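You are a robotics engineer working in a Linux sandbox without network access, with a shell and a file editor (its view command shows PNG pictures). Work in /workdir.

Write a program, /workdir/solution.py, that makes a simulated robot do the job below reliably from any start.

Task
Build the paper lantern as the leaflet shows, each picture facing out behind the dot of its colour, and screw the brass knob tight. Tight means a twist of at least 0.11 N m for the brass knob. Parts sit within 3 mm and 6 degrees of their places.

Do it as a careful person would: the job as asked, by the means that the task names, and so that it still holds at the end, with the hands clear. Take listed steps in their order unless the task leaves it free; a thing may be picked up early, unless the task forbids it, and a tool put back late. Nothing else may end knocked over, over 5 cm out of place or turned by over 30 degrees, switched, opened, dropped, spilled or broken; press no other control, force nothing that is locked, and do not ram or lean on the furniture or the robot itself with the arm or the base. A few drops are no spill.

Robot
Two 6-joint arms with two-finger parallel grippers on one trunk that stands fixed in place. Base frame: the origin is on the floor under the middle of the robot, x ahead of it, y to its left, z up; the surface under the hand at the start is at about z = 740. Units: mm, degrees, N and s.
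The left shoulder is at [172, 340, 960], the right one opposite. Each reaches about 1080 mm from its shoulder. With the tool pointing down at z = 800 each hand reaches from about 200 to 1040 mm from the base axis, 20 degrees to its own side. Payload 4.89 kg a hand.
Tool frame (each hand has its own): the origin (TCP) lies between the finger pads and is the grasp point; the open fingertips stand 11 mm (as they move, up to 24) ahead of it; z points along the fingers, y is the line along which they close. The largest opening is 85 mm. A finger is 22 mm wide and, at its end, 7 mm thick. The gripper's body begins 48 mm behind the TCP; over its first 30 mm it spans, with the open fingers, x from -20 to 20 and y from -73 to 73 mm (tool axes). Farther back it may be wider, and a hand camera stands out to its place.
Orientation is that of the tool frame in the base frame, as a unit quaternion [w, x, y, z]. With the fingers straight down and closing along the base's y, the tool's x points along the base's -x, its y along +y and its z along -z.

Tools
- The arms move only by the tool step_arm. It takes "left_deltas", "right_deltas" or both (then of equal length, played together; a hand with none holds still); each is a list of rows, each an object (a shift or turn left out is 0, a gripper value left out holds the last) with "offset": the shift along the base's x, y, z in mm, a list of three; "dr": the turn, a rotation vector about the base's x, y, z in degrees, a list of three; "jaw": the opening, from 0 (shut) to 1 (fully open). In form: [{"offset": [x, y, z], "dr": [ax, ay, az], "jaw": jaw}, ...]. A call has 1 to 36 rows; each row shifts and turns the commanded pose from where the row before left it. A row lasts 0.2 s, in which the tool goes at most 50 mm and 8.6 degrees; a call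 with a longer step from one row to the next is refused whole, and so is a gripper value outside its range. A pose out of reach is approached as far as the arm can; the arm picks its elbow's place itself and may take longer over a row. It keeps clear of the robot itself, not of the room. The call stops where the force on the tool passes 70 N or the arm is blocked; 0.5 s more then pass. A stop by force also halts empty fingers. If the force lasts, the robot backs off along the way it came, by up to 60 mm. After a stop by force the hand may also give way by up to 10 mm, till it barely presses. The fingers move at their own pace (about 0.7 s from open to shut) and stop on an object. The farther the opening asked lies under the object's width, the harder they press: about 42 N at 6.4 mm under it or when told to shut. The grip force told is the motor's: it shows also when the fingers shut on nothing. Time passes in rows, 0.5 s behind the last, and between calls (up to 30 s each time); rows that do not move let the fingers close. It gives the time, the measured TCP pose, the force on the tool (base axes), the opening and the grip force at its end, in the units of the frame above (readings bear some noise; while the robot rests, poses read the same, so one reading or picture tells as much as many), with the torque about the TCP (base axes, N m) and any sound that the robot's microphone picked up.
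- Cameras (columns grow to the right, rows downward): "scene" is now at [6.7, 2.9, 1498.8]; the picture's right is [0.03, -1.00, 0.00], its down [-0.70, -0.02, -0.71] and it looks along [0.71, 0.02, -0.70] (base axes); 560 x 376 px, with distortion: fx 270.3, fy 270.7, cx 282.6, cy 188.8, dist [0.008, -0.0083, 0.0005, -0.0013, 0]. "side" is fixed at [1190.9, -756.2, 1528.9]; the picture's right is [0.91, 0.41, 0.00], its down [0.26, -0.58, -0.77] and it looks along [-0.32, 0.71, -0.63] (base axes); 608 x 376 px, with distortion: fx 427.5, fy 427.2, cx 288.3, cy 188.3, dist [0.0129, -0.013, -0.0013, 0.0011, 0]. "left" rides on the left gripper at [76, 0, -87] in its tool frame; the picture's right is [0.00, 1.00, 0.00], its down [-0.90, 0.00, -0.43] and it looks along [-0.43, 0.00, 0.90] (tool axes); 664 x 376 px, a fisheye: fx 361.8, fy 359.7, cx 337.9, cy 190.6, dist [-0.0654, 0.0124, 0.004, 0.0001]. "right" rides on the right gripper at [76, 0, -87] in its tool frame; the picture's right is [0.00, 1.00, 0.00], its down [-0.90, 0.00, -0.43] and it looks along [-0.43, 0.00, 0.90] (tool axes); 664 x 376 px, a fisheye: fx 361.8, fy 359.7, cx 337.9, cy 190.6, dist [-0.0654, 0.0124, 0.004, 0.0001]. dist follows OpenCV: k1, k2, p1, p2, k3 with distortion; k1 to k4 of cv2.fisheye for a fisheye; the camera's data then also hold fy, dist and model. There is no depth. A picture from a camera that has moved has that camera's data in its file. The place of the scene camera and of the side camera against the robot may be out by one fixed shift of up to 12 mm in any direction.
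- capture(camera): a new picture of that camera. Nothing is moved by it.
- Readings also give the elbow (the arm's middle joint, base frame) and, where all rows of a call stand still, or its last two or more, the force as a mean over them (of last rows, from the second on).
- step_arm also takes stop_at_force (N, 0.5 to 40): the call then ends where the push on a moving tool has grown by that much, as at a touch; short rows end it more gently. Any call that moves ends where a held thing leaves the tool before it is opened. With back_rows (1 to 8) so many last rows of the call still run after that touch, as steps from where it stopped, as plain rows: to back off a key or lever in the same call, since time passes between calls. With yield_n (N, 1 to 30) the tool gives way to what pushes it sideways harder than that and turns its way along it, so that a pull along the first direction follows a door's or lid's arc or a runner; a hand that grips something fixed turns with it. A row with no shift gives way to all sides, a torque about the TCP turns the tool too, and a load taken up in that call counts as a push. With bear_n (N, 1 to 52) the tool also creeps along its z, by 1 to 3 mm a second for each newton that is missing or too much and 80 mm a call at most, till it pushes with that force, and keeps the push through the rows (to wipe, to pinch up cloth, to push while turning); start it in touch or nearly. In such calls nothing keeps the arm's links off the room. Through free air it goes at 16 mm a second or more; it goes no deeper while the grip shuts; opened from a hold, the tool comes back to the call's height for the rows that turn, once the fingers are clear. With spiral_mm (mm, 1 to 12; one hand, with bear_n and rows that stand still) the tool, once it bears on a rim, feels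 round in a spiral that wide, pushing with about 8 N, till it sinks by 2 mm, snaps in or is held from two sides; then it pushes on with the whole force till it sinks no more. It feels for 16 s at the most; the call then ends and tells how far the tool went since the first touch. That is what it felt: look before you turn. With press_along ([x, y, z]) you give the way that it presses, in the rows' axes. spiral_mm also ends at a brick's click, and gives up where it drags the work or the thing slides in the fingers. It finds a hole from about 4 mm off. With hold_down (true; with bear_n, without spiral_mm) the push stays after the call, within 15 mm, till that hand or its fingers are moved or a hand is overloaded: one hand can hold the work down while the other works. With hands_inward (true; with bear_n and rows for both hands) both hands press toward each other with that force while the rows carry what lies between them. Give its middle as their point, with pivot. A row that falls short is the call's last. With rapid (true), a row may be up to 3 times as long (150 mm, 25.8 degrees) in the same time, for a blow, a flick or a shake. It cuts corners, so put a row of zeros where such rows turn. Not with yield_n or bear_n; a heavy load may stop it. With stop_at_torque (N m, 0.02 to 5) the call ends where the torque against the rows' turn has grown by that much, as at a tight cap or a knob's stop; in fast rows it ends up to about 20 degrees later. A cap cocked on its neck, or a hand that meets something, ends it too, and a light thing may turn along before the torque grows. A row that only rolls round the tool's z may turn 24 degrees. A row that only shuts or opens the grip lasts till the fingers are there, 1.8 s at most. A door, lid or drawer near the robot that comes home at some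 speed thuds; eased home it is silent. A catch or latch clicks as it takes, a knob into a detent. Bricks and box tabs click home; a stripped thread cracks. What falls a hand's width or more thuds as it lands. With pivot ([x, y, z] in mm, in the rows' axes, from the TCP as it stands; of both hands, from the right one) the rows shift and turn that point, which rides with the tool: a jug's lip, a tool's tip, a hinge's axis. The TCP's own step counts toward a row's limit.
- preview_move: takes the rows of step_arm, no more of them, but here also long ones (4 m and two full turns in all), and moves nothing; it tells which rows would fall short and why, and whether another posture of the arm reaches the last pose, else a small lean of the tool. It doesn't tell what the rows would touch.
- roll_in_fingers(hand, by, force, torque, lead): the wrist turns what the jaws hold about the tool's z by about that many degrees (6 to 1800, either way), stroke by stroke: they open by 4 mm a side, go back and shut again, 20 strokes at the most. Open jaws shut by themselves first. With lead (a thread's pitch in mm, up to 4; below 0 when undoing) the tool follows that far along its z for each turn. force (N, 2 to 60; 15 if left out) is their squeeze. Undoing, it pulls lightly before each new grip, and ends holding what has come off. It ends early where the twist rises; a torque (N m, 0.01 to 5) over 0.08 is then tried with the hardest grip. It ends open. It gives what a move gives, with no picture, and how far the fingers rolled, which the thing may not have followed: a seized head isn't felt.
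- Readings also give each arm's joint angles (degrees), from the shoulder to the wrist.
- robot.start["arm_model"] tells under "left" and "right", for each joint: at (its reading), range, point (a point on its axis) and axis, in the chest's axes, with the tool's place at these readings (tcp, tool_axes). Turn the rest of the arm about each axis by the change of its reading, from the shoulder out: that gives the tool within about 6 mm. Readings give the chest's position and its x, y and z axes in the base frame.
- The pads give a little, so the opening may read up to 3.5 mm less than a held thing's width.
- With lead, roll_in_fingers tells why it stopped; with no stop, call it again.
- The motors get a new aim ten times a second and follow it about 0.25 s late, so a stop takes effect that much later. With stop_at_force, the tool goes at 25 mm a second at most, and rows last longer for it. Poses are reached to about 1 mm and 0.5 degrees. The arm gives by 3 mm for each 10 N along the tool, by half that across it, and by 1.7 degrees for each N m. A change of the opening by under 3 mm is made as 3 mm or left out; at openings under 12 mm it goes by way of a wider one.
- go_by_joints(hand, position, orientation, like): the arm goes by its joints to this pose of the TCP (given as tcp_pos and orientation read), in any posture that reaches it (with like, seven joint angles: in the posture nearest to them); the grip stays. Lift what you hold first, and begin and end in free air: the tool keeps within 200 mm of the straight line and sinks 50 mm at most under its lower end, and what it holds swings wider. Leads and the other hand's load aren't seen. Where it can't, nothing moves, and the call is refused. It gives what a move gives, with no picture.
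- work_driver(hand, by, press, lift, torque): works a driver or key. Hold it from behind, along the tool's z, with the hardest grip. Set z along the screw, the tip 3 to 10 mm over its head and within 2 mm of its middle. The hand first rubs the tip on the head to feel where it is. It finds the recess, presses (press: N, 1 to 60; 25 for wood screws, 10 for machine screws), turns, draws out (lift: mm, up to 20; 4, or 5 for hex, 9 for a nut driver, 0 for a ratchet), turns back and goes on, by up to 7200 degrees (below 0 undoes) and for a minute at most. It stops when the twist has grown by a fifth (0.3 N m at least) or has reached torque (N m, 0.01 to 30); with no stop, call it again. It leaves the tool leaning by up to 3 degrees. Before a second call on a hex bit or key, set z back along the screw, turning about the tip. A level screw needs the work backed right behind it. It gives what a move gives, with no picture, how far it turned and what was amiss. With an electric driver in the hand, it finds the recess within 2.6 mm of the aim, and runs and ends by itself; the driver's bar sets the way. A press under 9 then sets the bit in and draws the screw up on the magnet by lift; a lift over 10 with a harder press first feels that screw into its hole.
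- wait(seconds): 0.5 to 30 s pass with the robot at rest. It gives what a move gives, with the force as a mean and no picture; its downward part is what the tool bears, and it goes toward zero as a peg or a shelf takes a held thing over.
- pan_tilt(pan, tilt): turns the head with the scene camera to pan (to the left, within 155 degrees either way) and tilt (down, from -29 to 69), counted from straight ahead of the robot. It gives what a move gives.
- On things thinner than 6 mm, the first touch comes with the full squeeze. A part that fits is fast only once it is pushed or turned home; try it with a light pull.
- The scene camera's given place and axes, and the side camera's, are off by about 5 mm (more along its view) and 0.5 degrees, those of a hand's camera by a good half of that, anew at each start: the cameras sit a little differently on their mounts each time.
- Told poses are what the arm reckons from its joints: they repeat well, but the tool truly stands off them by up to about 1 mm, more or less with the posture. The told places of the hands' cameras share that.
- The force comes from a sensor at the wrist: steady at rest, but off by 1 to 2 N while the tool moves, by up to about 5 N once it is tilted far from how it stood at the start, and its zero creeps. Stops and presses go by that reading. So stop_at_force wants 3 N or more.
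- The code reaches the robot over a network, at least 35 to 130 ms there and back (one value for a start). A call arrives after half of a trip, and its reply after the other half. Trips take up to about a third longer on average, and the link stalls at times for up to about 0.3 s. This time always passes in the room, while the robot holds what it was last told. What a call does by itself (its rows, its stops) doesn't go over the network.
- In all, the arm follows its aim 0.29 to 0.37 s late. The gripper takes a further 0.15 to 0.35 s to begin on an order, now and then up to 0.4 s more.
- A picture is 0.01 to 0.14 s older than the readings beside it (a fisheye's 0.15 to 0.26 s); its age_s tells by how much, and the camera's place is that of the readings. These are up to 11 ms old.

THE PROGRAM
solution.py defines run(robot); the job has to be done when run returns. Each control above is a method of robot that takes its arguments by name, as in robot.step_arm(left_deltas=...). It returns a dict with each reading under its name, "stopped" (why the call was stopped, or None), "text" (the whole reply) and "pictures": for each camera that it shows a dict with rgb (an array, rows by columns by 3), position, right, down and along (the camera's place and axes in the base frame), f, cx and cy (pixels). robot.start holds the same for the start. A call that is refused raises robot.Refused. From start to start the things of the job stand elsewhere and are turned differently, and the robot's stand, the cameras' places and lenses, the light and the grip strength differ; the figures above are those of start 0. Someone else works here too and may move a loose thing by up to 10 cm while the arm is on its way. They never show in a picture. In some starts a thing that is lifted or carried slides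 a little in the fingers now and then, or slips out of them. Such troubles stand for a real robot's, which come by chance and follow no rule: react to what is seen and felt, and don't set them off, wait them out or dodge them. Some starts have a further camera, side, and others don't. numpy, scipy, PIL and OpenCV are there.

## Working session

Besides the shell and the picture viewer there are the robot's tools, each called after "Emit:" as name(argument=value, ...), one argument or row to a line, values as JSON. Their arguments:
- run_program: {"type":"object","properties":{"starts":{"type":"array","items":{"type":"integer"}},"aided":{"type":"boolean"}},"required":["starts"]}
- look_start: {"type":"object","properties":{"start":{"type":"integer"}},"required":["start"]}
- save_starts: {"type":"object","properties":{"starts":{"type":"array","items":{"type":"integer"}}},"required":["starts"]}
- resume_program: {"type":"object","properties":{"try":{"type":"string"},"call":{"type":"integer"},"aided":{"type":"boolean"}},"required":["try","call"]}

Start 0 reads:
clock: 0.0
left_tcp_pos: [305.4, 533.6, 986.4]
left_orientation: [0.0, 0.0, 1.0, 0.0]
left_ft_force: [0.0, 0.0, 0.0]
left_wrist_torque: [0.0, 0.0, 0.0]
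left_finger_gap: 85.3
left_grip_force: 0.1
left_joint angles: [-54.6, -36.0, 0.0, 137.1, 101.1, 90.0, -54.6]
left_elbow: [-79.0, 212.1, 1303.8]
right_tcp_pos: [665.3, -223.1, 1020.3]
right_orientation: [0.0, 0.0, 1.0, 0.0]
right_ft_force: [0.0, 0.0, 0.0]
right_wrist_torque: [0.0, 0.0, 0.0]
right_finger_gap: 85.3
right_grip_force: 0.0
right_joint angles: [5.9, 19.7, 0.0, 84.8, 104.4, 90.0, 5.9]
right_elbow: [201.0, -398.0, 1360.1]
chest position: [-0.1, -0.1, 960.2]
chest axes: [[1.0, -0.0002, 0.0], [0.0002, 1.0, 0.0], [0.0, 0.0, 1.0]]
head pan, tilt: [1.8, 44.5]
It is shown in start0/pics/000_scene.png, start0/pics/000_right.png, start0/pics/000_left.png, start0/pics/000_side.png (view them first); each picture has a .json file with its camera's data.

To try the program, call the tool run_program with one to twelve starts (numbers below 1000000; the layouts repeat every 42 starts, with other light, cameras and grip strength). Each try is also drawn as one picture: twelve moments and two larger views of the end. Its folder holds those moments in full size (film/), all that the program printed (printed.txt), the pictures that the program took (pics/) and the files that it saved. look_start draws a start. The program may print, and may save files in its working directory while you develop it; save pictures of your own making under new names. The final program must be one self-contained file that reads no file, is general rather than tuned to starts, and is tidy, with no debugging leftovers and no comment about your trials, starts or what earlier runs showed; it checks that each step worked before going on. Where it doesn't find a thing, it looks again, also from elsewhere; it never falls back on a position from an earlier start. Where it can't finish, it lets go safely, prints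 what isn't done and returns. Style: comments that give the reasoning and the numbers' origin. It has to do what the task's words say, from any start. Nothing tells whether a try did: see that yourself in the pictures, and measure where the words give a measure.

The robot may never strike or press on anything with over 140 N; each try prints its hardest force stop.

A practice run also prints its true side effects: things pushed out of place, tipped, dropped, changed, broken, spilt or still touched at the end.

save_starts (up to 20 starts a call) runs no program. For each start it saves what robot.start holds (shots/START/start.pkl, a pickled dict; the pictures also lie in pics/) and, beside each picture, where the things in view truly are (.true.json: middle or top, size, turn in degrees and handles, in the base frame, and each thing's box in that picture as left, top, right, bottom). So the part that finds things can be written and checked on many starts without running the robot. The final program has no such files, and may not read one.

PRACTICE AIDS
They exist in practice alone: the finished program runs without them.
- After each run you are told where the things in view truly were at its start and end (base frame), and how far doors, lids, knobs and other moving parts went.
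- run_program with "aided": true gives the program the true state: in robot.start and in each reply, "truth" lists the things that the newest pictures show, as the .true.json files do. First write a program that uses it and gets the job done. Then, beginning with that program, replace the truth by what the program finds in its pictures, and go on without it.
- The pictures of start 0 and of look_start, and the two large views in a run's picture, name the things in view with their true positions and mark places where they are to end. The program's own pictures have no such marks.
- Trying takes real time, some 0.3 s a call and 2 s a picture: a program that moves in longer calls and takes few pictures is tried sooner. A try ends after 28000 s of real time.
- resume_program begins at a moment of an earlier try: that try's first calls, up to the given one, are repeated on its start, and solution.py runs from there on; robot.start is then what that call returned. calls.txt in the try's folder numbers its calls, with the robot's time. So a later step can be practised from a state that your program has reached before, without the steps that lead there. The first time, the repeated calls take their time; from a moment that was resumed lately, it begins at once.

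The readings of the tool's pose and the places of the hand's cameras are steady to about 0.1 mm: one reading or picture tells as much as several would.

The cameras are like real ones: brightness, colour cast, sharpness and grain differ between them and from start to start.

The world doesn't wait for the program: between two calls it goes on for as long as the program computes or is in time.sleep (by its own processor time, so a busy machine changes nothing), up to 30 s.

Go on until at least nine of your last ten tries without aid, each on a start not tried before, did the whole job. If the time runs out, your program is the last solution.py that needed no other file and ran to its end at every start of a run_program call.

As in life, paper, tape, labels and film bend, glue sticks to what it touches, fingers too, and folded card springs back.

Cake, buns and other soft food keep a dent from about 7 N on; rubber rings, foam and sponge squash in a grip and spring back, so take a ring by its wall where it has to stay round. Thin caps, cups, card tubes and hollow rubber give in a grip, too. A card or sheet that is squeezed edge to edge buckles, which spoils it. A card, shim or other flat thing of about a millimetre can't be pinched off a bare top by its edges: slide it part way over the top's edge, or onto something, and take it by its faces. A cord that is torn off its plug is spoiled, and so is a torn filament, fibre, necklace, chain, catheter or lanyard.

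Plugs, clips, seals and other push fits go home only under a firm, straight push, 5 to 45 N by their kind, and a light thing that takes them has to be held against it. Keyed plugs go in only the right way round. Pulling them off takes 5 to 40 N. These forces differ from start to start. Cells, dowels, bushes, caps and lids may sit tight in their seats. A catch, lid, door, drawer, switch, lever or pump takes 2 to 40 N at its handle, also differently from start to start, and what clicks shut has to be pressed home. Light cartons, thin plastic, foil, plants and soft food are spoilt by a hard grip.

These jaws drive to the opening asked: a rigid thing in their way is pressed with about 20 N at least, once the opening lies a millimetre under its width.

```bash
cd /workdir; ls -laR . | head -60; for f in start0/pics/*.json; do echo $f; cat $f; echo; done; nproc; free -g; python3 -c "import cv2, scipy, numpy; print(cv2.__version__, scipy.__version__, numpy.__version__)"
```

```text
.:
total 16
drwxr-xr-x  4 agent agent 4096 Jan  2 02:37 .
drwxr-xr-x 22 root  root  4096 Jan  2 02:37 ..
drwxr-xr-x  2 agent agent 4096 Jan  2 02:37 pics
drwxr-xr-x  3 agent agent 4096 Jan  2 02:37 start0

./pics:
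total 8
drwxr-xr-x 2 agent agent 4096 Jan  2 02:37 .
drwxr-xr-x 4 agent agent 4096 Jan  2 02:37 ..

./start0:
total 12
drwxr-xr-x 3 agent agent 4096 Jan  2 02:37 .
drwxr-xr-x 4 agent agent 4096 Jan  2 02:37 ..
drwxr-xr-x 2 agent agent 4096 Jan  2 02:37 pics

./start0/pics:
total 1212
drwxr-xr-x 2 agent agent   4096 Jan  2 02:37 .
drwxr-xr-x 3 agent agent   4096 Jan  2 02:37 ..
-rw-r--r-- 1 agent agent    269 Jan  1  1970 000_left.json
-rw-r--r-- 1 agent agent 250107 Jan  1  1970 000_left.png
-rw-r--r-- 1 agent agent    266 Jan  1  1970 000_right.json
-rw-r--r-- 1 agent agent 339832 Jan  1  1970 000_right.png
-rw-r--r-- 1 agent agent    269 Jan  1  1970 000_scene.json
-rw-r--r-- 1 agent agent 316598 Jan  1  1970 000_scene.png
-rw-r--r-- 1 agent agent    272 Jan  1  1970 000_side.json
-rw-r--r-- 1 agent agent 302447 Jan  1  1970 000_side.png
start0/pics/000_left.json
{"position": [229.3, 533.7, 1072.7], "right": [0.0004, 1.0, -0.0019], "down": [0.9022, 0.0005, 0.4314], "along": [0.4314, -0.0018, -0.9022], "f": 361.8, "cx": 337.9, "cy": 190.6, "fy": 359.7, "dist": [-0.0654, 0.0124, 0.004, 0.0001], "model": "fisheye", "age_s": 0.199}
start0/pics/000_right.json
{"position": [588.8, -222.4, 1107.6], "right": [0.0006, 1.0, -0.0022], "down": [0.9023, 0.0004, 0.431], "along": [0.431, -0.0023, -0.9023], "f": 361.8, "cx": 337.9, "cy": 190.6, "fy": 359.7, "dist": [-0.0654, 0.0124, 0.004, 0.0001], "model": "fisheye", "age_s": 0.2}
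start0/pics/000_scene.json
{"position": [6.7, 2.9, 1498.8], "right": [0.0308, -0.9995, 0.0], "down": [-0.7009, -0.0216, -0.713], "along": [0.7126, 0.0219, -0.7012], "f": 270.3, "cx": 282.6, "cy": 188.8, "fy": 270.7, "dist": [0.008, -0.0083, 0.0005, -0.0013, 0], "model": "radial", "age_s": 0.113}
start0/pics/000_side.json
{"position": [1190.9, -756.2, 1528.9], "right": [0.9106, 0.4132, 0.0], "down": [0.2614, -0.5762, -0.7744], "along": [-0.32, 0.7052, -0.6327], "f": 427.5, "cx": 288.3, "cy": 188.3, "fy": 427.2, "dist": [0.0129, -0.013, -0.0013, 0.0011, 0], "model": "radial", "age_s": 0.11}
2
               total        used        free      shared  buff/cache   available
Mem:               3           0           3           0           0           3
Swap:              0           0           0
4.12.0 1.16.1 2.3.5
```

View /workdir/start0/pics/000_scene.png

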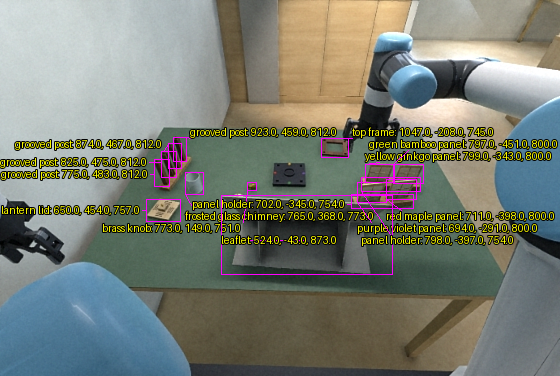

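View /workdir/start0/pics/000_right.png

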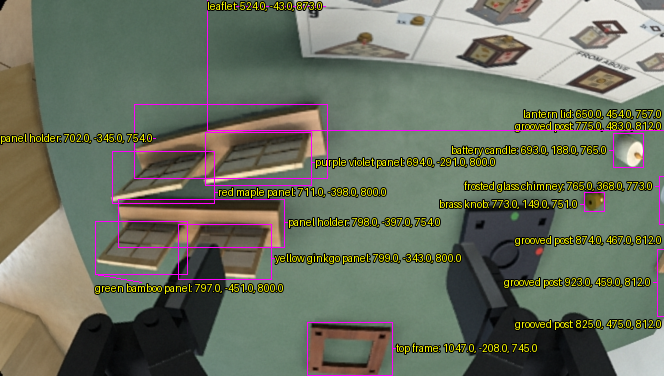

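View /workdir/start0/pics/000_left.png

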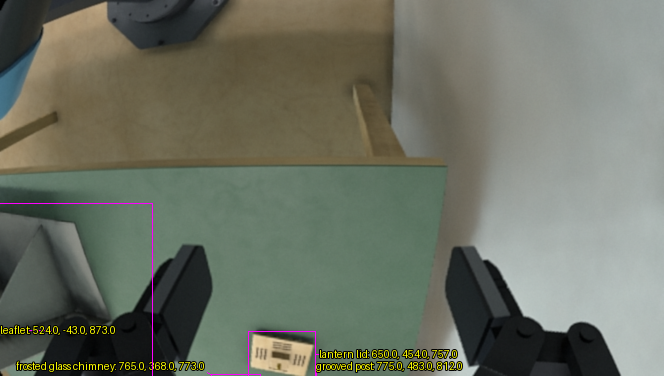

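View /workdir/start0/pics/000_side.png

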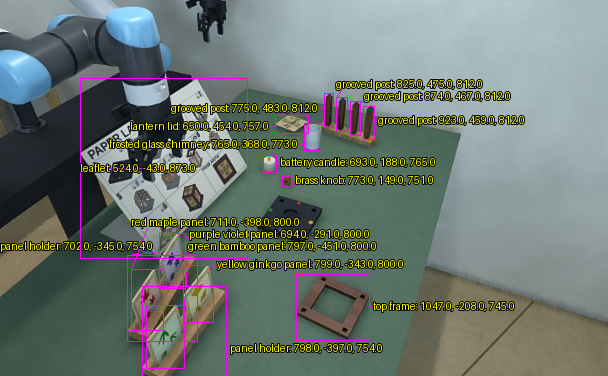

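Emit:
save_starts(
  starts=[0,1,2,3,4,5,6,7,8,9,10,11,12,13,14,15,16,17,18,19],
)

```text
shots/0: start.pkl, pics/000_scene.true.json, pics/000_right.true.json, pics/000_left.true.json, pics/000_side.true.json
shots/1: start.pkl, pics/000_scene.true.json, pics/000_right.true.json, pics/000_left.true.json, pics/000_side.true.json
shots/2: start.pkl, pics/000_scene.true.json, pics/000_right.true.json, pics/000_left.true.json, pics/000_side.true.json
shots/3: start.pkl, pics/000_scene.true.json, pics/000_right.true.json, pics/000_left.true.json, pics/000_side.true.json
shots/4: start.pkl, pics/000_scene.true.json, pics/000_right.true.json, pics/000_left.true.json, pics/000_side.true.json
shots/5: start.pkl, pics/000_scene.true.json, pics/000_right.true.json, pics/000_left.true.json, pics/000_side.true.json
shots/6: start.pkl, pics/000_scene.true.json, pics/000_right.true.json, pics/000_left.true.json, pics/000_side.true.json
shots/7: start.pkl, pics/000_scene.true.json, pics/000_right.true.json, pics/000_left.true.json, pics/000_side.true.json
shots/8: start.pkl, pics/000_scene.true.json, pics/000_right.true.json, pics/000_left.true.json, pics/000_side.true.json
shots/9: start.pkl, pics/000_scene.true.json, pics/000_right.true.json, pics/000_left.true.json, pics/000_side.true.json
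shots/10: start.pkl, pics/000_scene.true.json, pics/000_right.true.json, pics/000_left.true.json, pics/000_side.true.json
shots/11: start.pkl, pics/000_scene.true.json, pics/000_right.true.json, pics/000_left.true.json, pics/000_side.true.json
shots/12: start.pkl, pics/000_scene.true.json, pics/000_right.true.json, pics/000_left.true.json, pics/000_side.true.json
shots/13: start.pkl, pics/000_scene.true.json, pics/000_right.true.json, pics/000_left.true.json, pics/000_side.true.json
shots/14: start.pkl, pics/000_scene.true.json, pics/000_right.true.json, pics/000_left.true.json, pics/000_side.true.json
shots/15: start.pkl, pics/000_scene.true.json, pics/000_right.true.json, pics/000_left.true.json, pics/000_side.true.json
shots/16: start.pkl, pics/000_scene.true.json, pics/000_right.true.json, pics/000_left.true.json, pics/000_side.true.json
shots/17: start.pkl, pics/000_scene.true.json, pics/000_right.true.json, pics/000_left.true.json, pics/000_side.true.json
shots/18: start.pkl, pics/000_scene.true.json, pics/000_right.true.json, pics/000_left.true.json, pics/000_side.true.json
shots/19: start.pkl, pics/000_scene.true.json, pics/000_right.true.json, pics/000_left.true.json, pics/000_side.true.json
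```

Emit:
look_start(
  start=1,
)

```text
clock: 0.0
left_tcp_pos: [583.4, 230.1, 1001.1]
left_orientation: [0.001, 0.0, 1.0, 0.003]
left_ft_force: [0.0, 0.0, 0.0]
left_wrist_torque: [0.0, 0.0, 0.0]
left_finger_gap: 85.2
left_grip_force: 0.1
left_joint angles: [6.1, 9.8, 0.0, 100.4, 110.3, 90.3, 6.1]
left_elbow: [131.9, 405.0, 1378.9]
right_tcp_pos: [565.2, -245.3, 984.2]
right_orientation: [0.0, -0.001, 1.0, -0.001]
right_ft_force: [0.0, 0.0, 0.0]
right_wrist_torque: [0.0, 0.0, 0.0]
right_finger_gap: 85.2
right_grip_force: 0.0
right_joint angles: [4.6, 7.8, 0.0, 105.4, 113.2, 90.1, 4.5]
right_elbow: [117.0, -407.9, 1381.2]
chest position: [-0.1, 0.1, 960.0]
chest axes: [[1.0, -0.0002, 0.0], [0.0002, 1.0, 0.0], [0.0, 0.0, 1.0]]
head pan, tilt: [-3.9, 49.7]
pictures: runs/002_start1/pics/000_scene.png, runs/002_start1/pics/000_right.png, runs/002_start1/pics/000_left.png, runs/002_start1/pics/000_side.png
```

```bash
cd /workdir; ls shots/0 shots/0/pics; cat shots/0/pics/000_scene.true.json; echo; cat shots/0/pics/000_side.true.json; python3 -c "
import pickle
d=pickle.load(open('shots/0/start.pkl','rb'))
for k,v in d.items():
    if k=='pictures':
        for c,p in v.items(): print(c,{a:(b if a!='rgb' else b.shape) for a,b in p.items()})
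    else: print(k,v)
"
```

```text
shots/0:
pics
start.pkl

shots/0/pics:
000_left.json
000_left.png
000_left.true.json
000_right.json
000_right.png
000_right.true.json
000_scene.json
000_scene.png
000_scene.true.json
000_side.json
000_side.png
000_side.true.json
{"time_s": 0.0, "things": [{"name": "battery candle", "centre": [693.0, 188.0, 765.0], "size": [38.0, 38.0, 50.0], "yaw": -18.0, "tilt": 0, "foot_top_z": [740.0, 790.0]}, {"name": "frosted glass chimney", "centre": [765.0, 368.0, 773.0], "size": [55.0, 55.0, 66.0], "yaw": -50.0, "tilt": 0, "foot_top_z": [740.0, 806.0], "box": [185, 172, 203, 194]}, {"name": "grooved post", "centre": [923.0, 459.0, 812.0], "size": [18.0, 18.0, 130.0], "yaw": 81.0, "tilt": 0, "foot_top_z": [747.0, 877.0], "box": [173, 137, 186, 161]}, {"name": "grooved post", "centre": [874.0, 467.0, 812.0], "size": [18.0, 18.0, 130.0], "yaw": -9.0, "tilt": 0, "foot_top_z": [747.0, 877.0], "box": [168, 143, 181, 168]}, {"name": "grooved post", "centre": [825.0, 475.0, 812.0], "size": [18.0, 18.0, 130.0], "yaw": -99.0, "tilt": 0, "foot_top_z": [747.0, 877.0], "box": [161, 151, 176, 177]}, {"name": "grooved post", "centre": [775.0, 483.0, 812.0], "size": [18.0, 18.0, 130.0], "yaw": -9.0, "tilt": 0, "foot_top_z": [747.0, 877.0], "box": [154, 159, 169, 186]}, {"name": "yellow ginkgo panel", "centre": [799.0, -343.0, 800.0], "size": [85.0, 4.0, 108.0], "yaw": 89.0, "tilt": 0, "foot_top_z": [746.0, 854.0], "box": [365, 164, 394, 182]}, {"name": "red maple panel", "centre": [711.0, -398.0, 800.0], "size": [85.0, 4.0, 108.0], "yaw": 99.0, "tilt": 0, "foot_top_z": [746.0, 854.0], "box": [386, 179, 416, 199]}, {"name": "green bamboo panel", "centre": [797.0, -451.0, 800.0], "size": [85.0, 4.0, 108.0], "yaw": 89.0, "tilt": 0, "foot_top_z": [746.0, 854.0], "box":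 [393, 164, 423, 183]}, {"name": "purple violet panel", "centre": [694.0, -291.0, 800.0], "size": [85.0, 4.0, 108.0], "yaw": 99.0, "tilt": 0, "foot_top_z": [746.0, 854.0], "box": [357, 182, 386, 202]}, {"name": "top frame", "centre": [1047.0, -208.0, 745.0], "size": [120.0, 120.0, 11.0], "yaw": -6.0, "tilt": 0, "foot_top_z": [740.0, 751.0], "box": [321, 138, 348, 157]}, {"name": "lantern lid", "centre": [650.0, 454.0, 757.0], "size": [84.0, 84.0, 35.0], "yaw": -12.0, "tilt": 0, "foot_top_z": [740.0, 775.0], "box": [146, 199, 180, 221]}, {"name": "brass knob", "centre": [773.0, 149.0, 751.0], "size": [25.0, 25.0, 33.0], "yaw": 65.0, "tilt": 103, "foot_top_z": [733.0, 769.0], "box": [247, 182, 256, 190]}, {"name": "panel holder", "centre": [702.0, -345.0, 754.0], "size": [216.0, 48.0, 28.0], "yaw": 99.0, "tilt": 0, "foot_top_z": [740.0, 768.0], "box": [351, 194, 413, 208]}, {"name": "leaflet", "centre": [524.0, -43.0, 873.0], "size": [420.0, 193.0, 265.0], "yaw": 87.0, "tilt": 0, "foot_top_z": [740.0, 1005.0], "box": [221, 195, 392, 274]}, {"name": "panel holder", "centre": [798.0, -397.0, 754.0], "size": [216.0, 48.0, 28.0], "yaw": 89.0, "tilt": 0, "foot_top_z": [740.0, 768.0], "box": [361, 177, 420, 191]}]}
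{"time_s": 0.0, "things": [{"name": "battery candle", "centre": [693.0, 188.0, 765.0], "size": [38.0, 38.0, 50.0], "yaw": -18.0, "tilt": 0, "foot_top_z": [740.0, 790.0], "box": [263, 155, 276, 172]}, {"name": "frosted glass chimney", "centre": [765.0, 368.0, 773.0], "size": [55.0, 55.0, 66.0], "yaw": -50.0, "tilt": 0, "foot_top_z": [740.0, 806.0], "box": [304, 123, 321, 150]}, {"name": "grooved post", "centre": [923.0, 459.0, 812.0], "size": [18.0, 18.0, 130.0], "yaw": 81.0, "tilt": 0, "foot_top_z": [747.0, 877.0], "box": [363, 106, 374, 139]}, {"name": "grooved post", "centre": [874.0, 467.0, 812.0], "size": [18.0, 18.0, 130.0], "yaw": -9.0, "tilt": 0, "foot_top_z": [747.0, 877.0], "box": [350, 101, 360, 135]}, {"name": "grooved post", "centre": [825.0, 475.0, 812.0], "size": [18.0, 18.0, 130.0], "yaw": -99.0, "tilt": 0, "foot_top_z": [747.0, 877.0], "box": [336, 97, 347, 131]}, {"name": "grooved post", "centre": [775.0, 483.0, 812.0], "size": [18.0, 18.0, 130.0], "yaw": -9.0, "tilt": 0, "foot_top_z": [747.0, 877.0], "box": [324, 93, 333, 127]}, {"name": "yellow ginkgo panel", "centre": [799.0, -343.0, 800.0], "size": [85.0, 4.0, 108.0], "yaw": 89.0, "tilt": 0, "foot_top_z": [746.0, 854.0], "box": [183, 265, 213, 322]}, {"name": "red maple panel", "centre": [711.0, -398.0, 800.0], "size": [85.0, 4.0, 108.0], "yaw": 99.0, "tilt": 0, "foot_top_z": [746.0, 854.0], "box": [131, 269, 163, 330]}, {"name": "green bamboo panel", "centre": [797.0, -451.0, 800.0], "size": [85.0, 4.0, 108.0], "yaw": 89.0, "tilt": 0, "foot_top_z": [746.0, 854.0], "box": [146, 305, 184, 368]}, {"name": "purple violet panel", "centre": [694.0, -291.0, 800.0], "size": [85.0, 4.0, 108.0], "yaw": 99.0, "tilt": 0, "foot_top_z": [746.0, 854.0], "box": [159, 233, 185, 288]}, {"name": "top frame", "centre":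 [1047.0, -208.0, 745.0], "size": [120.0, 120.0, 11.0], "yaw": -6.0, "tilt": 0, "foot_top_z": [740.0, 751.0], "box": [296, 274, 369, 340]}, {"name": "lantern lid", "centre": [650.0, 454.0, 757.0], "size": [84.0, 84.0, 35.0], "yaw": -12.0, "tilt": 0, "foot_top_z": [740.0, 775.0], "box": [275, 115, 308, 133]}, {"name": "brass knob", "centre": [773.0, 149.0, 751.0], "size": [25.0, 25.0, 33.0], "yaw": 65.0, "tilt": 103, "foot_top_z": [733.0, 769.0], "box": [282, 176, 291, 186]}, {"name": "panel holder", "centre": [702.0, -345.0, 754.0], "size": [216.0, 48.0, 28.0], "yaw": 99.0, "tilt": 0, "foot_top_z": [740.0, 768.0], "box": [127, 255, 197, 341]}, {"name": "leaflet", "centre": [524.0, -43.0, 873.0], "size": [420.0, 193.0, 265.0], "yaw": 87.0, "tilt": 0, "foot_top_z": [740.0, 1005.0], "box": [80, 78, 247, 258]}, {"name": "panel holder", "centre": [798.0, -397.0, 754.0], "size": [216.0, 48.0, 28.0], "yaw": 89.0, "tilt": 0, "foot_top_z": [740.0, 768.0], "box": [142, 286, 226, 384]}]}stopped None
text clock: 0.0
left_tcp_pos: [305.4, 533.6, 986.4]
left_orientation: [0.0, 0.0, 1.0, 0.0]
left_ft_force: [0.0, 0.0, 0.0]
left_wrist_torque: [0.0, 0.0, 0.0]
left_finger_gap: 85.3
left_grip_force: 0.1
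left_joint angles: [-54.6, -36.0, 0.0, 137.1, 101.1, 90.0, -54.6]
left_elbow: [-79.0, 212.1, 1303.8]
right_tcp_pos: [665.3, -223.1, 1020.3]
right_orientation: [0.0, 0.0, 1.0, 0.0]
right_ft_force: [0.0, 0.0, 0.0]
right_wrist_torque: [0.0, 0.0, 0.0]
right_finger_gap: 85.3
right_grip_force: 0.0
right_joint angles: [5.9, 19.7, 0.0, 84.8, 104.4, 90.0, 5.9]
right_elbow: [201.0, -398.0, 1360.1]
chest position: [-0.1, -0.1, 960.2]
chest axes: [[1.0, -0.0002, 0.0], [0.0002, 1.0, 0.0], [0.0, 0.0, 1.0]]
head pan, tilt: [1.8, 44.5]
clock 0.0
left_tcp_pos [305.4, 533.6, 986.4]
left_orientation [0.0, 0.0, 1.0, 0.0]
left_ft_force [0.0, 0.0, 0.0]
left_wrist_torque [0.0, 0.0, 0.0]
left_finger_gap 85.3
left_grip_force 0.1
left_joint angles [-54.6, -36.0, 0.0, 137.1, 101.1, 90.0, -54.6]
left_elbow [-79.0, 212.1, 1303.8]
right_tcp_pos [665.3, -223.1, 1020.3]
right_orientation [0.0, 0.0, 1.0, 0.0]
right_ft_force [0.0, 0.0, 0.0]
right_wrist_torque [0.0, 0.0, 0.0]
right_finger_gap 85.3
right_grip_force 0.0
right_joint angles [5.9, 19.7, 0.0, 84.8, 104.4, 90.0, 5.9]
right_elbow [201.0, -398.0, 1360.1]
chest position [-0.1, -0.1, 960.2]
chest axes [[1.0, -0.0002, 0.0], [0.0002, 1.0, 0.0], [0.0, 0.0, 1.0]]
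head pan, tilt [1.8, 44.5]
scene {'position': array([   6.7,    2.9, 1498.8]), 'right': array([ 0.0308, -0.9995,  0.    ]), 'down': array([-0.7009, -0.0216, -0.713 ]), 'along': array([ 0.7126,  0.0219, -0.7012]), 'f': 270.3, 'cx': 282.6, 'cy': 188.8, 'fy': 270.7, 'dist': array([ 0.008 , -0.0083,  0.0005, -0.0013,  0.    ]), 'model': 'radial', 'age_s': 0.113, 'rgb': (376, 560, 3)}
right {'position': array([ 588.8, -222.4, 1107.6]), 'right': array([ 6.0e-04,  1.0e+00, -2.2e-03]), 'down': array([9.023e-01, 4.000e-04, 4.310e-01]), 'along': array([ 0.431 , -0.0023, -0.9023]), 'f': 361.8, 'cx': 337.9, 'cy': 190.6, 'fy': 359.7, 'dist': array([-0.0654,  0.0124,  0.004 ,  0.0001]), 'model': 'fisheye', 'age_s': 0.2, 'rgb': (376, 664, 3)}
left {'position': array([ 229.3,  533.7, 1072.7]), 'right': array([ 4.0e-04,  1.0e+00, -1.9e-03]), 'down': array([9.022e-01, 5.000e-04, 4.314e-01]), 'along': array([ 0.4314, -0.0018, -0.9022]), 'f': 361.8, 'cx': 337.9, 'cy': 190.6, 'fy': 359.7, 'dist': array([-0.0654,  0.0124,  0.004 ,  0.0001]), 'model': 'fisheye', 'age_s': 0.199, 'rgb': (376, 664, 3)}
side {'position': array([1190.9, -756.2, 1528.9]), 'right': array([0.9106, 0.4132, 0.    ]), 'down': array([ 0.2614, -0.5762, -0.7744]), 'along': array([-0.32  ,  0.7052, -0.6327]), 'f': 427.5, 'cx': 288.3, 'cy': 188.3, 'fy': 427.2, 'dist': array([ 0.0129, -0.013 , -0.0013,  0.0011,  0.    ]), 'model': 'radial', 'age_s': 0.11, 'rgb': (376, 608, 3)}
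arm_model {'left': {'at': [-54.58, -36.02, 0.0, 137.11, 101.06, 89.98, -54.57], 'range': [[-170.0, 170.0], [-95.0, 112.0], [0.0, 0.0], [2.0, 164.0], [-66.0, 273.0], [-170.0, 170.0], [-175.0, 175.0]], 'point': [[60.0, 420.0, 0.0], [172.5, 340.0, 0.0], [172.5, 340.0, 0.0], [-79.1, 212.3, 343.7], [143.8, 525.8, 268.3], [247.3, 452.2, 268.3], [305.3, 533.6, 168.3]], 'axis': [[0.0, 0.0, -1.0], [-0.8149, 0.5795, 0.0], [0.0, 0.0, 0.0], [-0.8149, 0.5795, 0.0], [0.8149, -0.5795, 0.0], [0.5795, 0.8149, -0.0005], [0.0, 0.0006, 1.0]], 'slides': [False, False, False, False, False, False, False], 'tcp': [305.3, 533.5, 26.3], 'tool_axes': [[-1.0, -0.0002, 0.0], [-0.0002, 1.0, -0.0006], [0.0, -0.0006, -1.0]]}, 'right': {'at': [5.89, 19.67, 0.0, 84.8, 104.44, 90.04, 5.88], 'range': [[-170.0, 170.0], [-95.0, 112.0], [0.0, 0.0], [2.0, 164.0], [-66.0, 273.0], [-170.0, 170.0], [-175.0, 175.0]], 'point': [[60.0, -420.0, 0.0], [45.8, -282.7, 0.0], [45.8, -282.7, 0.0], [201.6, -398.4, 400.2], [579.1, -359.4, 302.3], [566.1, -233.1, 302.3], [665.5, -222.9, 202.3]], 'axis': [[0.0, 0.0, 1.0], [-0.1027, 0.9947, 0.0], [0.0, 0.0, 0.0], [-0.1027, 0.9947, 0.0], [0.1027, -0.9947, 0.0], [-0.9947, -0.1027, 0.0004], [-0.0003, -0.0008, -1.0]], 'slides': [False, False, False, False, False, False, False], 'tcp': [665.5, -223.0, 60.2], 'tool_axes': [[-1.0, -0.0002, 0.0003], [-0.0002, 1.0, -0.0008], [-0.0003, -0.0008, -1.0]]}}
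```

View /workdir/runs/002_start1/pics/000_scene.png

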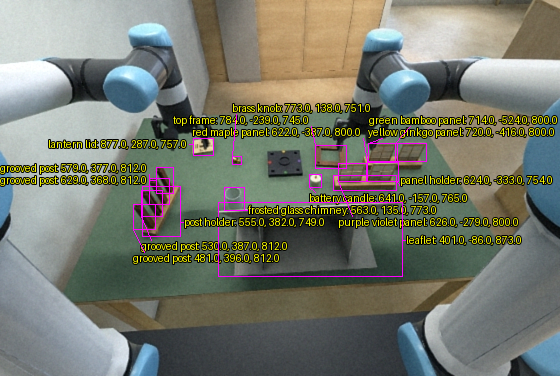

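View /workdir/runs/002_start1/pics/000_side.png

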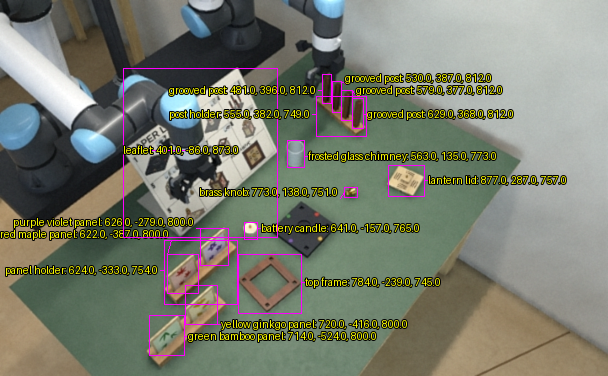

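Emit:
save_starts(
  starts=[20,21,22,23,24,25,26,27,28,29,30,31,32,33,34,35,36,37,38,39],
)

```text
shots/20: start.pkl, pics/000_scene.true.json, pics/000_right.true.json, pics/000_left.true.json, pics/000_side.true.json
shots/21: start.pkl, pics/000_scene.true.json, pics/000_right.true.json, pics/000_left.true.json, pics/000_side.true.json
shots/22: start.pkl, pics/000_scene.true.json, pics/000_right.true.json, pics/000_left.true.json, pics/000_side.true.json
shots/23: start.pkl, pics/000_scene.true.json, pics/000_right.true.json, pics/000_left.true.json, pics/000_side.true.json
shots/24: start.pkl, pics/000_scene.true.json, pics/000_right.true.json, pics/000_left.true.json, pics/000_side.true.json
shots/25: start.pkl, pics/000_scene.true.json, pics/000_right.true.json, pics/000_left.true.json, pics/000_side.true.json
shots/26: start.pkl, pics/000_scene.true.json, pics/000_right.true.json, pics/000_left.true.json, pics/000_side.true.json
shots/27: start.pkl, pics/000_scene.true.json, pics/000_right.true.json, pics/000_left.true.json, pics/000_side.true.json
shots/28: start.pkl, pics/000_scene.true.json, pics/000_right.true.json, pics/000_left.true.json, pics/000_side.true.json
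shots/29: start.pkl, pics/000_scene.true.json, pics/000_right.true.json, pics/000_left.true.json, pics/000_side.true.json
shots/30: start.pkl, pics/000_scene.true.json, pics/000_right.true.json, pics/000_left.true.json, pics/000_side.true.json
shots/31: start.pkl, pics/000_scene.true.json, pics/000_right.true.json, pics/000_left.true.json, pics/000_side.true.json
shots/32: start.pkl, pics/000_scene.true.json, pics/000_right.true.json, pics/000_left.true.json, pics/000_side.true.json
shots/33: start.pkl, pics/000_scene.true.json, pics/000_right.true.json, pics/000_left.true.json, pics/000_side.true.json
shots/34: start.pkl, pics/000_scene.true.json, pics/000_right.true.json, pics/000_left.true.json, pics/000_side.true.json
shots/35: start.pkl, pics/000_scene.true.json, pics/000_right.true.json, pics/000_left.true.json, pics/000_side.true.json
shots/36: start.pkl, pics/000_scene.true.json, pics/000_right.true.json, pics/000_left.true.json, pics/000_side.true.json
shots/37: start.pkl, pics/000_scene.true.json, pics/000_right.true.json, pics/000_left.true.json, pics/000_side.true.json
shots/38: start.pkl, pics/000_scene.true.json, pics/000_right.true.json, pics/000_left.true.json, pics/000_side.true.json
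shots/39: start.pkl, pics/000_scene.true.json, pics/000_right.true.json, pics/000_left.true.json, pics/000_side.true.json
```

Emit:
save_starts(
  starts=[40,41,42,43],
)

```text
shots/40: start.pkl, pics/000_scene.true.json, pics/000_right.true.json, pics/000_left.true.json, pics/000_side.true.json
shots/41: start.pkl, pics/000_scene.true.json, pics/000_right.true.json, pics/000_left.true.json, pics/000_side.true.json
shots/42: start.pkl, pics/000_scene.true.json, pics/000_right.true.json, pics/000_left.true.json, pics/000_side.true.json
shots/43: start.pkl, pics/000_scene.true.json, pics/000_right.true.json, pics/000_left.true.json, pics/000_side.true.json
```

```bash
cd /workdir; mkdir -p dev; cat > dev/tab.py <<'E'
import json,glob,pickle,os,numpy as np
def truth(s):
    T={}
    for f in sorted(glob.glob(f'/workdir/shots/{s}/pics/*.true.json')):
        for t in json.load(open(f))['things']:
            T[(t['name'],tuple(t['centre']))]=t
    return list(T.values())
if __name__=='__main__':
    names=set()
    for s in range(44):
        d=pickle.load(open(f'/workdir/shots/{s}/start.pkl','rb'))
        T=truth(s)
        print(s,list(d['pictures']),d['left_tcp_pos'],d['right_tcp_pos'],d['head pan, tilt'])
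        out=[]
        for t in sorted(T,key=lambda t:t['name']):
            names.add((t['name'],tuple(t['size'])))
            if t['name'] in('grooved post',) or t['name'].endswith('panel'): continue
            out.append('%s(%d,%d,%d|%d,%d)'%(t['name'].split()[-1][:4] if 'holder' not in t['name'] else t['name'][:3]+'H',*t['centre'],t['yaw'],t['tilt']))
        print('    ',' '.join(out))
    for n in sorted(names): print(n)
E
python3 dev/tab.py
```

```text
0 ['scene', 'right', 'left', 'side'] [305.4, 533.6, 986.4] [665.3, -223.1, 1020.3] [1.8, 44.5]
     cand(693,188,765|-18,0) knob(773,149,751|65,103) chim(765,368,773|-50,0) lid(650,454,757|-12,0) leaf(524,-43,873|87,0) panH(702,-345,754|99,0) panH(798,-397,754|89,0) fram(1047,-208,745|-6,0)
1 ['scene', 'right', 'left', 'side'] [583.4, 230.1, 1001.1] [565.2, -245.3, 984.2] [-3.9, 49.7]
     cand(641,-157,765|63,0) knob(773,138,751|-155,103) chim(563,135,773|-43,0) lid(877,287,757|98,0) leaf(401,-86,873|90,0) panH(624,-333,754|88,0) posH(555,382,749|79,0) fram(784,-239,745|-8,0)
2 ['scene', 'right', 'left', 'side'] [505.0, 243.6, 1061.4] [615.5, -218.2, 1076.7] [4.5, 51.4]
     cand(673,296,765|101,0) knob(581,-13,751|116,103) chim(560,216,773|104,0) lid(382,337,757|108,0) leaf(340,-5,873|90,0) panH(598,-292,754|96,0) panH(510,-198,754|92,0) fram(842,-224,745|-178,0)
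3 ['scene', 'right', 'left', 'side'] [601.4, 78.2, 1021.2] [512.5, -338.4, 1023.8] [-6.6, 47.0]
     cand(570,-170,765|98,0) knob(732,28,751|169,103) chim(805,84,773|-101,0) lid(622,45,757|-54,0) leaf(412,-121,873|93,0) panH(604,-456,754|93,0) panH(692,-473,754|93,0) fram(818,-344,745|-22,0)
4 ['scene', 'right', 'left', 'side'] [511.4, 230.4, 997.8] [652.6, -281.9, 997.9] [0.2, 47.8]
     cand(577,136,765|48,0) knob(682,161,751|80,103) chim(692,356,773|-54,0) lid(908,198,757|-153,0) leaf(398,56,873|87,0) panH(607,-259,754|87,0) panH(689,-395,754|92,0) fram(860,-340,745|150,0)
5 ['scene', 'right', 'left', 'side'] [550.6, 251.5, 1042.3] [687.7, -186.5, 985.2] [2.1, 47.4]
     cand(616,195,765|103,0) knob(659,133,751|-169,103) chim(728,295,773|46,0) lid(821,430,757|91,0) leaf(446,35,873|87,0) panH(665,-269,754|84,0) panH(779,-369,754|84,0) fram(972,-147,745|-128,0)
6 ['scene', 'right', 'left', 'side'] [550.5, 105.1, 1068.6] [522.1, -368.3, 1062.9] [-2.0, 47.6]
     cand(622,31,765|-26,0) knob(690,86,751|19,103) chim(525,429,773|-158,0) lid(552,251,757|169,0) leaf(397,-61,873|95,0) panH(595,-379,754|79,0) posH(722,229,749|85,0) fram(823,-257,745|77,0)
7 ['scene', 'right', 'left', 'side'] [577.1, 151.6, 994.9] [585.1, -353.1, 1030.0] [-1.5, 45.9]
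     cand(847,16,765|-103,0) knob(653,48,751|177,103) chim(841,134,773|131,0) lid(653,167,757|125,0) leaf(416,-113,873|92,0) panH(574,-378,754|97,0) posH(680,353,749|84,0) fram(791,-253,745|178,0)
8 ['scene', 'right', 'left', 'side'] [681.0, 339.6, 1039.3] [651.0, -318.9, 1064.2] [-5.9, 48.9]
     cand(985,260,765|-165,0) knob(774,104,751|-175,103) chim(501,265,773|68,0) lid(786,200,757|26,0) panH(665,-396,754|81,0) panH(745,-470,754|90,0) posH(741,364,749|71,0) fram(938,-364,745|-172,0)
9 ['scene', 'right', 'left', 'side'] [330.5, 499.9, 1023.0] [628.7, -331.5, 1035.4] [-2.0, 46.9]
     cand(915,1,765|62,0) knob(640,-57,751|-148,103) chim(501,214,773|130,0) lid(745,100,757|-85,0) leaf(478,-176,873|90,0) panH(629,-323,754|89,0) panH(701,-430,754|87,0) fram(836,-309,745|30,0)
10 ['scene', 'right', 'left', 'side'] [572.2, 236.3, 1068.9] [609.3, -242.6, 1044.1] [-0.6, 49.4]
     cand(746,-130,765|-69,0) knob(756,37,751|112,103) chim(626,-234,773|86,0) base(650,0,753|-90,0) lid(454,11,757|-23,0) panH(608,420,754|-69,0) posH(739,-450,749|-70,0) fram(496,177,745|-117,0)
11 ['scene', 'right', 'left', 'side'] [555.7, 336.7, 1039.7] [518.2, -213.5, 1029.7] [1.2, 44.0]
     cand(688,358,765|159,0) knob(836,109,751|-12,103) chim(808,271,773|70,0) lid(702,128,757|-9,0) leaf(493,-23,873|93,0) panH(695,-236,754|106,0) panH(802,-369,754|92,0) fram(967,-306,745|-142,0)
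12 ['scene', 'right', 'left', 'side'] [296.1, 516.7, 1011.7] [707.0, -297.7, 1015.4] [-0.1, 45.4]
     cand(669,198,765|26,0) knob(653,-43,751|-90,103) chim(1014,144,773|-89,0) lid(539,273,757|19,0) leaf(510,-121,873|87,0) panH(681,-367,754|83,0) panH(934,-441,754|66,0) fram(1052,-129,745|165,0)
13 ['scene', 'right', 'left', 'side'] [586.2, 276.0, 1016.3] [574.8, -246.3, 1037.4] [2.5, 37.3]
     cand(670,164,765|-68,0) knob(967,180,751|-11,103) chim(926,440,773|92,0) lid(832,242,757|60,0) leaf(498,81,873|87,0) panH(597,-297,754|95,0) posH(720,415,749|92,0) fram(952,-196,745|-63,0)
14 ['scene', 'right', 'left', 'side'] [524.1, 198.8, 1020.3] [415.8, -228.0, 982.8] [-9.2, 47.6]
     cand(846,47,765|-66,0) knob(582,220,751|135,103) chim(568,-54,773|43,0) lid(626,100,757|64,0) leaf(350,-17,873|87,0) panH(503,-378,754|65,0) posH(679,324,749|82,0) fram(771,-215,745|116,0)
15 ['scene', 'right', 'left', 'side'] [624.4, 245.1, 1015.6] [650.4, -207.2, 1053.3] [-2.1, 45.7]
     cand(861,205,765|100,0) knob(747,108,751|-146,103) chim(776,178,773|173,0) lid(653,142,757|-163,0) leaf(475,-172,873|96,0) panH(647,-410,754|88,0) posH(712,405,749|95,0) fram(916,-228,745|-45,0)
16 ['scene', 'right', 'left', 'side'] [538.3, 156.6, 1087.5] [565.8, -412.1, 1074.2] [-5.3, 40.4]
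     cand(433,117,765|-162,0) knob(618,-89,751|22,103) chim(961,159,773|-149,0) lid(794,142,757|53,0) leaf(397,-187,873|96,0) panH(561,-391,754|87,0) panH(682,-459,754|87,0) fram(833,-364,745|-141,0)
17 ['scene', 'right', 'left', 'side'] [676.8, 179.0, 997.0] [618.5, -238.3, 1032.6] [-6.3, 48.2]
     cand(666,-51,765|-31,0) knob(736,82,751|158,103) chim(869,239,773|16,0) lid(584,157,757|134,0) leaf(438,-149,873|92,0) panH(656,-289,754|96,0) posH(864,358,749|82,0) fram(902,-239,745|-23,0)
18 ['scene', 'right', 'left', 'side'] [406.5, 603.4, 1027.6] [518.9, -211.9, 1007.0] [-3.4, 38.4]
     cand(680,-82,765|-160,0) knob(789,117,751|-140,103) chim(853,271,773|59,0) lid(697,180,757|95,0) leaf(501,43,873|93,0) panH(685,-327,754|63,0) panH(795,-370,754|90,0) fram(1028,-196,745|134,0)
19 ['scene', 'right', 'left', 'side'] [718.9, 341.0, 1013.1] [520.1, -208.7, 1018.0] [1.1, 43.2]
     cand(1044,155,765|101,0) knob(644,81,751|-36,103) chim(834,338,773|-159,0) lid(650,491,757|-106,0) leaf(461,-2,873|94,0) panH(674,-240,754|91,0) posH(678,322,749|119,0) fram(921,-306,745|63,0)
20 ['scene', 'right', 'left', 'side'] [540.1, 150.4, 1009.7] [654.5, -277.5, 1035.6] [-1.6, 47.9]
     cand(630,-49,765|-100,0) knob(767,53,751|-103,103) chim(638,85,773|91,0) lid(657,218,757|-104,0) leaf(407,-150,873|91,0) panH(592,-369,754|103,0) panH(704,-417,754|92,0) fram(904,-325,745|125,0)
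21 ['scene', 'right', 'left', 'side'] [672.4, 268.6, 1050.3] [664.7, -406.4, 1026.6] [-6.1, 44.1]
     cand(879,155,765|164,0) knob(697,44,751|136,103) chim(619,11,773|-52,0) lid(767,146,757|129,0) panH(671,-380,754|89,0) panH(785,-520,754|87,0) posH(843,284,749|108,0) fram(924,-301,745|-161,0)
22 ['scene', 'right', 'left', 'side'] [628.1, 282.8, 1009.8] [517.3, -215.3, 1016.0] [-2.3, 49.2]
     cand(751,468,765|-134,0) knob(662,180,751|70,103) chim(763,148,773|114,0) lid(469,239,757|163,0) leaf(421,-138,873|92,0) panH(547,-302,754|92,0) posH(777,298,749|76,0) fram(738,-154,745|93,0)
23 ['scene', 'right', 'left', 'side'] [668.6, 378.5, 1045.9] [550.8, -103.0, 1061.6] [4.5, 42.1]
     cand(926,298,765|-16,0) knob(865,251,751|130,103) chim(873,169,773|96,0) lid(723,228,757|93,0) leaf(457,11,873|83,0) panH(665,-221,754|93,0) posH(788,512,749|72,0) fram(872,-139,745|-140,0)
24 ['scene', 'right', 'left', 'side'] [621.8, 111.8, 1033.6] [610.0, -408.8, 1066.4] [-5.7, 48.3]
     cand(531,-139,765|-100,0) knob(719,72,751|-34,103) chim(844,20,773|111,0) base(700,-50,753|90,0) lid(573,278,757|114,0) panH(619,-447,754|75,0) panH(470,-356,754|59,0) fram(916,-330,745|26,0)
25 ['scene', 'right', 'left', 'side'] [549.3, 114.4, 1072.4] [638.1, -299.0, 984.5] [-3.8, 44.9]
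     cand(655,-170,765|-136,0) knob(678,62,751|136,103) chim(841,149,773|86,0) lid(755,244,757|-169,0) leaf(457,41,873|82,0) panH(572,-349,754|59,0) panH(763,-405,754|97,0) fram(894,-321,745|-88,0)
26 ['scene', 'right', 'left', 'side'] [614.5, 346.3, 1083.3] [519.5, -209.8, 1047.0] [4.8, 39.3]
     cand(717,183,765|-57,0) knob(941,202,751|119,103) chim(982,82,773|-133,0) lid(539,351,757|115,0) leaf(491,47,873|94,0) panH(666,-275,754|99,0) posH(804,509,749|111,0) fram(856,-143,745|12,0)
27 ['scene', 'right', 'left', 'side'] [506.9, 323.8, 984.1] [676.9, -231.0, 1038.4] [3.6, 45.2]
     cand(532,282,765|-157,0) knob(695,54,751|-76,103) chim(988,208,773|-36,0) lid(707,259,757|48,0) leaf(522,5,873|94,0) panH(716,-168,754|94,0) panH(796,-335,754|94,0) fram(960,-182,745|136,0)
28 ['scene', 'right', 'left', 'side'] [587.7, 262.8, 1020.7] [595.1, -160.9, 981.9] [2.9, 39.3]
     cand(597,345,765|133,0) knob(775,218,751|120,103) chim(636,28,773|-99,0) lid(959,117,757|147,0) leaf(455,51,873|89,0) panH(650,-310,754|81,0) posH(764,326,749|63,0) fram(907,-203,745|-132,0)
29 ['scene', 'right', 'left', 'side'] [664.6, 245.4, 1011.7] [700.3, -337.0, 987.4] [-3.6, 44.1]
     cand(749,243,765|82,0) knob(698,-80,751|116,103) chim(1012,3,773|-101,0) lid(973,153,757|-34,0) leaf(494,-87,873|91,0) panH(722,-320,754|92,0) panH(802,-345,754|92,0) fram(971,-221,745|175,0)
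30 ['scene', 'right', 'left', 'side'] [309.6, 535.0, 1012.5] [622.8, -277.0, 1045.2] [-1.9, 46.5]
     cand(602,161,765|-124,0) knob(847,170,751|-21,103) chim(834,287,773|-9,0) base(800,0,753|90,0) lid(800,576,757|3,0) panH(595,-293,754|105,0) panH(697,-351,754|92,0) fram(1004,-271,745|-91,0)
31 ['scene', 'right', 'left', 'side'] [650.3, 281.6, 1026.7] [637.9, -200.0, 1070.4] [9.7, 44.9]
     cand(781,-144,765|100,0) knob(896,217,751|-84,103) chim(729,288,773|-104,0) lid(492,401,757|-5,0) leaf(500,-48,873|92,0) panH(677,-170,754|74,0) posH(844,473,749|97,0) fram(707,22,745|4,0)
32 ['scene', 'right', 'left', 'side'] [526.6, 192.1, 1025.5] [508.3, -235.6, 1010.5] [4.9, 37.8]
     cand(924,206,765|174,0) knob(915,109,751|87,103) chim(681,235,773|159,0) lid(699,126,757|-121,0) leaf(503,5,873|85,0) panH(711,-185,754|86,0) posH(811,385,749|104,0) fram(864,-202,745|91,0)
33 ['scene', 'right', 'left', 'side'] [536.2, 163.9, 1066.4] [557.9, -304.0, 1051.8] [1.4, 35.1]
     cand(677,-190,765|159,0) knob(881,71,751|133,103) chim(651,198,773|34,0) lid(796,215,757|-38,0) leaf(435,-144,873|89,0) panH(601,-362,754|77,0) panH(714,-380,754|84,0) fram(886,-231,745|-43,0)
34 ['scene', 'right', 'left', 'side'] [626.1, 219.0, 1069.6] [653.1, -282.0, 964.2] [-5.6, 48.3]
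     cand(888,285,765|170,0) knob(671,58,751|-153,103) chim(815,140,773|32,0) base(700,-100,753|90,0) lid(537,13,757|-35,0) panH(544,-297,754|94,0) panH(759,-463,754|64,0) fram(891,-203,745|-75,0)
35 ['scene', 'right', 'left', 'side'] [318.5, 507.3, 1078.9] [475.7, -296.5, 1004.4] [-4.6, 33.8]
     cand(1044,-96,765|-14,0) knob(842,102,751|-164,103) chim(650,390,773|-78,0) lid(815,221,757|-100,0) leaf(559,-102,873|93,0) panH(715,-383,754|95,0) fram(946,-257,745|92,0)
36 ['scene', 'right', 'left', 'side'] [564.8, 268.5, 1008.3] [652.9, -281.9, 1008.3] [3.1, 48.1]
     cand(661,-143,765|54,0) knob(510,122,751|-42,103) chim(535,15,773|50,0) lid(492,365,757|-83,0) leaf(355,67,873|96,0) panH(704,-334,754|125,0) panH(557,-200,754|94,0) fram(792,-135,745|1,0)
37 ['scene', 'right', 'left', 'side'] [611.3, 370.7, 1013.2] [536.2, -163.2, 1053.9] [-0.4, 46.2]
     cand(710,310,765|31,0) knob(811,166,751|52,103) chim(955,239,773|24,0) lid(965,86,757|-160,0) leaf(454,153,873|86,0) panH(549,-200,754|111,0) posH(833,507,749|112,0) fram(702,-118,745|180,0)
38 ['scene', 'right', 'left', 'side'] [608.1, 383.3, 1011.1] [522.8, -201.8, 996.9] [4.6, 46.1]
     cand(793,207,765|180,0) knob(850,137,751|-21,103) chim(587,328,773|-169,0) lid(597,100,757|-95,0) leaf(400,-74,873|95,0) panH(565,-241,754|105,0) posH(748,411,749|91,0) fram(850,-239,745|172,0)
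39 ['scene', 'right', 'left', 'side'] [532.6, 174.9, 1037.6] [618.1, -263.5, 1020.1] [1.7, 44.1]
     cand(632,244,765|-98,0) knob(673,128,751|144,103) chim(777,430,773|5,0) lid(973,125,757|86,0) leaf(436,-111,873|88,0) panH(605,-344,754|94,0) panH(742,-379,754|96,0) fram(1017,-289,745|-124,0)
40 ['scene', 'right', 'left', 'side'] [311.1, 498.1, 1020.4] [659.5, -328.4, 1080.6] [-5.4, 44.1]
     cand(740,109,765|-44,0) knob(758,-93,751|-39,103) chim(840,123,773|56,0) lid(649,219,757|-94,0) leaf(531,-86,873|91,0) panH(721,-383,754|79,0) panH(862,-518,754|109,0) fram(1065,-238,745|4,0)
41 ['scene', 'right', 'left', 'side'] [598.8, 175.3, 1030.5] [652.6, -282.0, 1031.1] [0.5, 47.6]
     cand(831,15,765|-121,0) knob(724,72,751|24,103) chim(551,107,773|126,0) lid(735,284,757|143,0) leaf(375,18,873|92,0) panH(574,-251,754|89,0) panH(645,-420,754|90,0) fram(840,-323,745|18,0)
42 ['scene', 'right', 'left', 'side'] [673.7, 375.1, 1020.2] [648.8, -287.8, 1071.8] [0.4, 44.3]
     cand(693,188,765|-18,0) knob(773,149,751|65,103) chim(765,368,773|-50,0) lid(650,454,757|-12,0) panH(702,-345,754|99,0) panH(798,-397,754|89,0) posH(849,471,749|81,0) fram(1047,-208,745|-6,0)
43 ['scene', 'right', 'left', 'side'] [535.1, 167.1, 1066.6] [634.0, -324.5, 1029.7] [-1.6, 48.5]
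     cand(641,-157,765|63,0) knob(773,138,751|-155,103) chim(563,135,773|-43,0) lid(877,287,757|98,0) leaf(401,-86,873|90,0) panH(624,-333,754|88,0) panH(717,-470,754|87,0) fram(784,-239,745|-8,0)
('battery candle', (38.0, 38.0, 50.0))
('brass knob', (25.0, 25.0, 33.0))
('frosted glass chimney', (55.0, 55.0, 66.0))
('green bamboo panel', (85.0, 4.0, 108.0))
('grooved post', (18.0, 18.0, 130.0))
('iron lantern base', (132.0, 132.0, 26.0))
('lantern lid', (84.0, 84.0, 35.0))
('leaflet', (420.0, 193.0, 265.0))
('panel holder', (216.0, 48.0, 28.0))
('post holder', (44.0, 200.0, 18.0))
('purple violet panel', (85.0, 4.0, 108.0))
('red maple panel', (85.0, 4.0, 108.0))
('top frame', (120.0, 120.0, 11.0))
('yellow ginkgo panel', (85.0, 4.0, 108.0))
```

```bash
cd /workdir; cat > dev/mont.py <<'E'
import sys,cv2,numpy as np
def montage(files,out,cols=3,scale=1.0,label=True):
    ims=[]
    for f in files:
        im=cv2.imread(f) if isinstance(f,str) else f
        if scale!=1: im=cv2.resize(im,None,fx=scale,fy=scale,interpolation=cv2.INTER_CUBIC if scale>1 else cv2.INTER_AREA)
        if label and isinstance(f,str):
            im=im.copy(); cv2.putText(im,'/'.join(f.split('/')[-3::2]),(4,14),0,0.45,(0,255,255),1)
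        ims.append(im)
    h=max(i.shape[0] for i in ims); w=max(i.shape[1] for i in ims)
    rows=(len(ims)+cols-1)//cols
    M=np.zeros((rows*h,cols*w,3),np.uint8)
    for k,i in enumerate(ims):
        M[k//cols*h:k//cols*h+i.shape[0],k%cols*w:k%cols*w+i.shape[1]]=i
    cv2.imwrite(out,M)
if __name__=='__main__':
    montage(sys.argv[4:],sys.argv[1],int(sys.argv[2]),float(sys.argv[3]))
E
python3 dev/mont.py /tmp/m.png 3 1 shots/{0,10,24,30,8,31,36,40,12}/pics/000_scene.png;python3 dev/mont.py /tmp/m2.png 3 1 shots/{0,10,24,30,8,31,36,40,12}/pics/000_side.png
```

```text
(no output)
```

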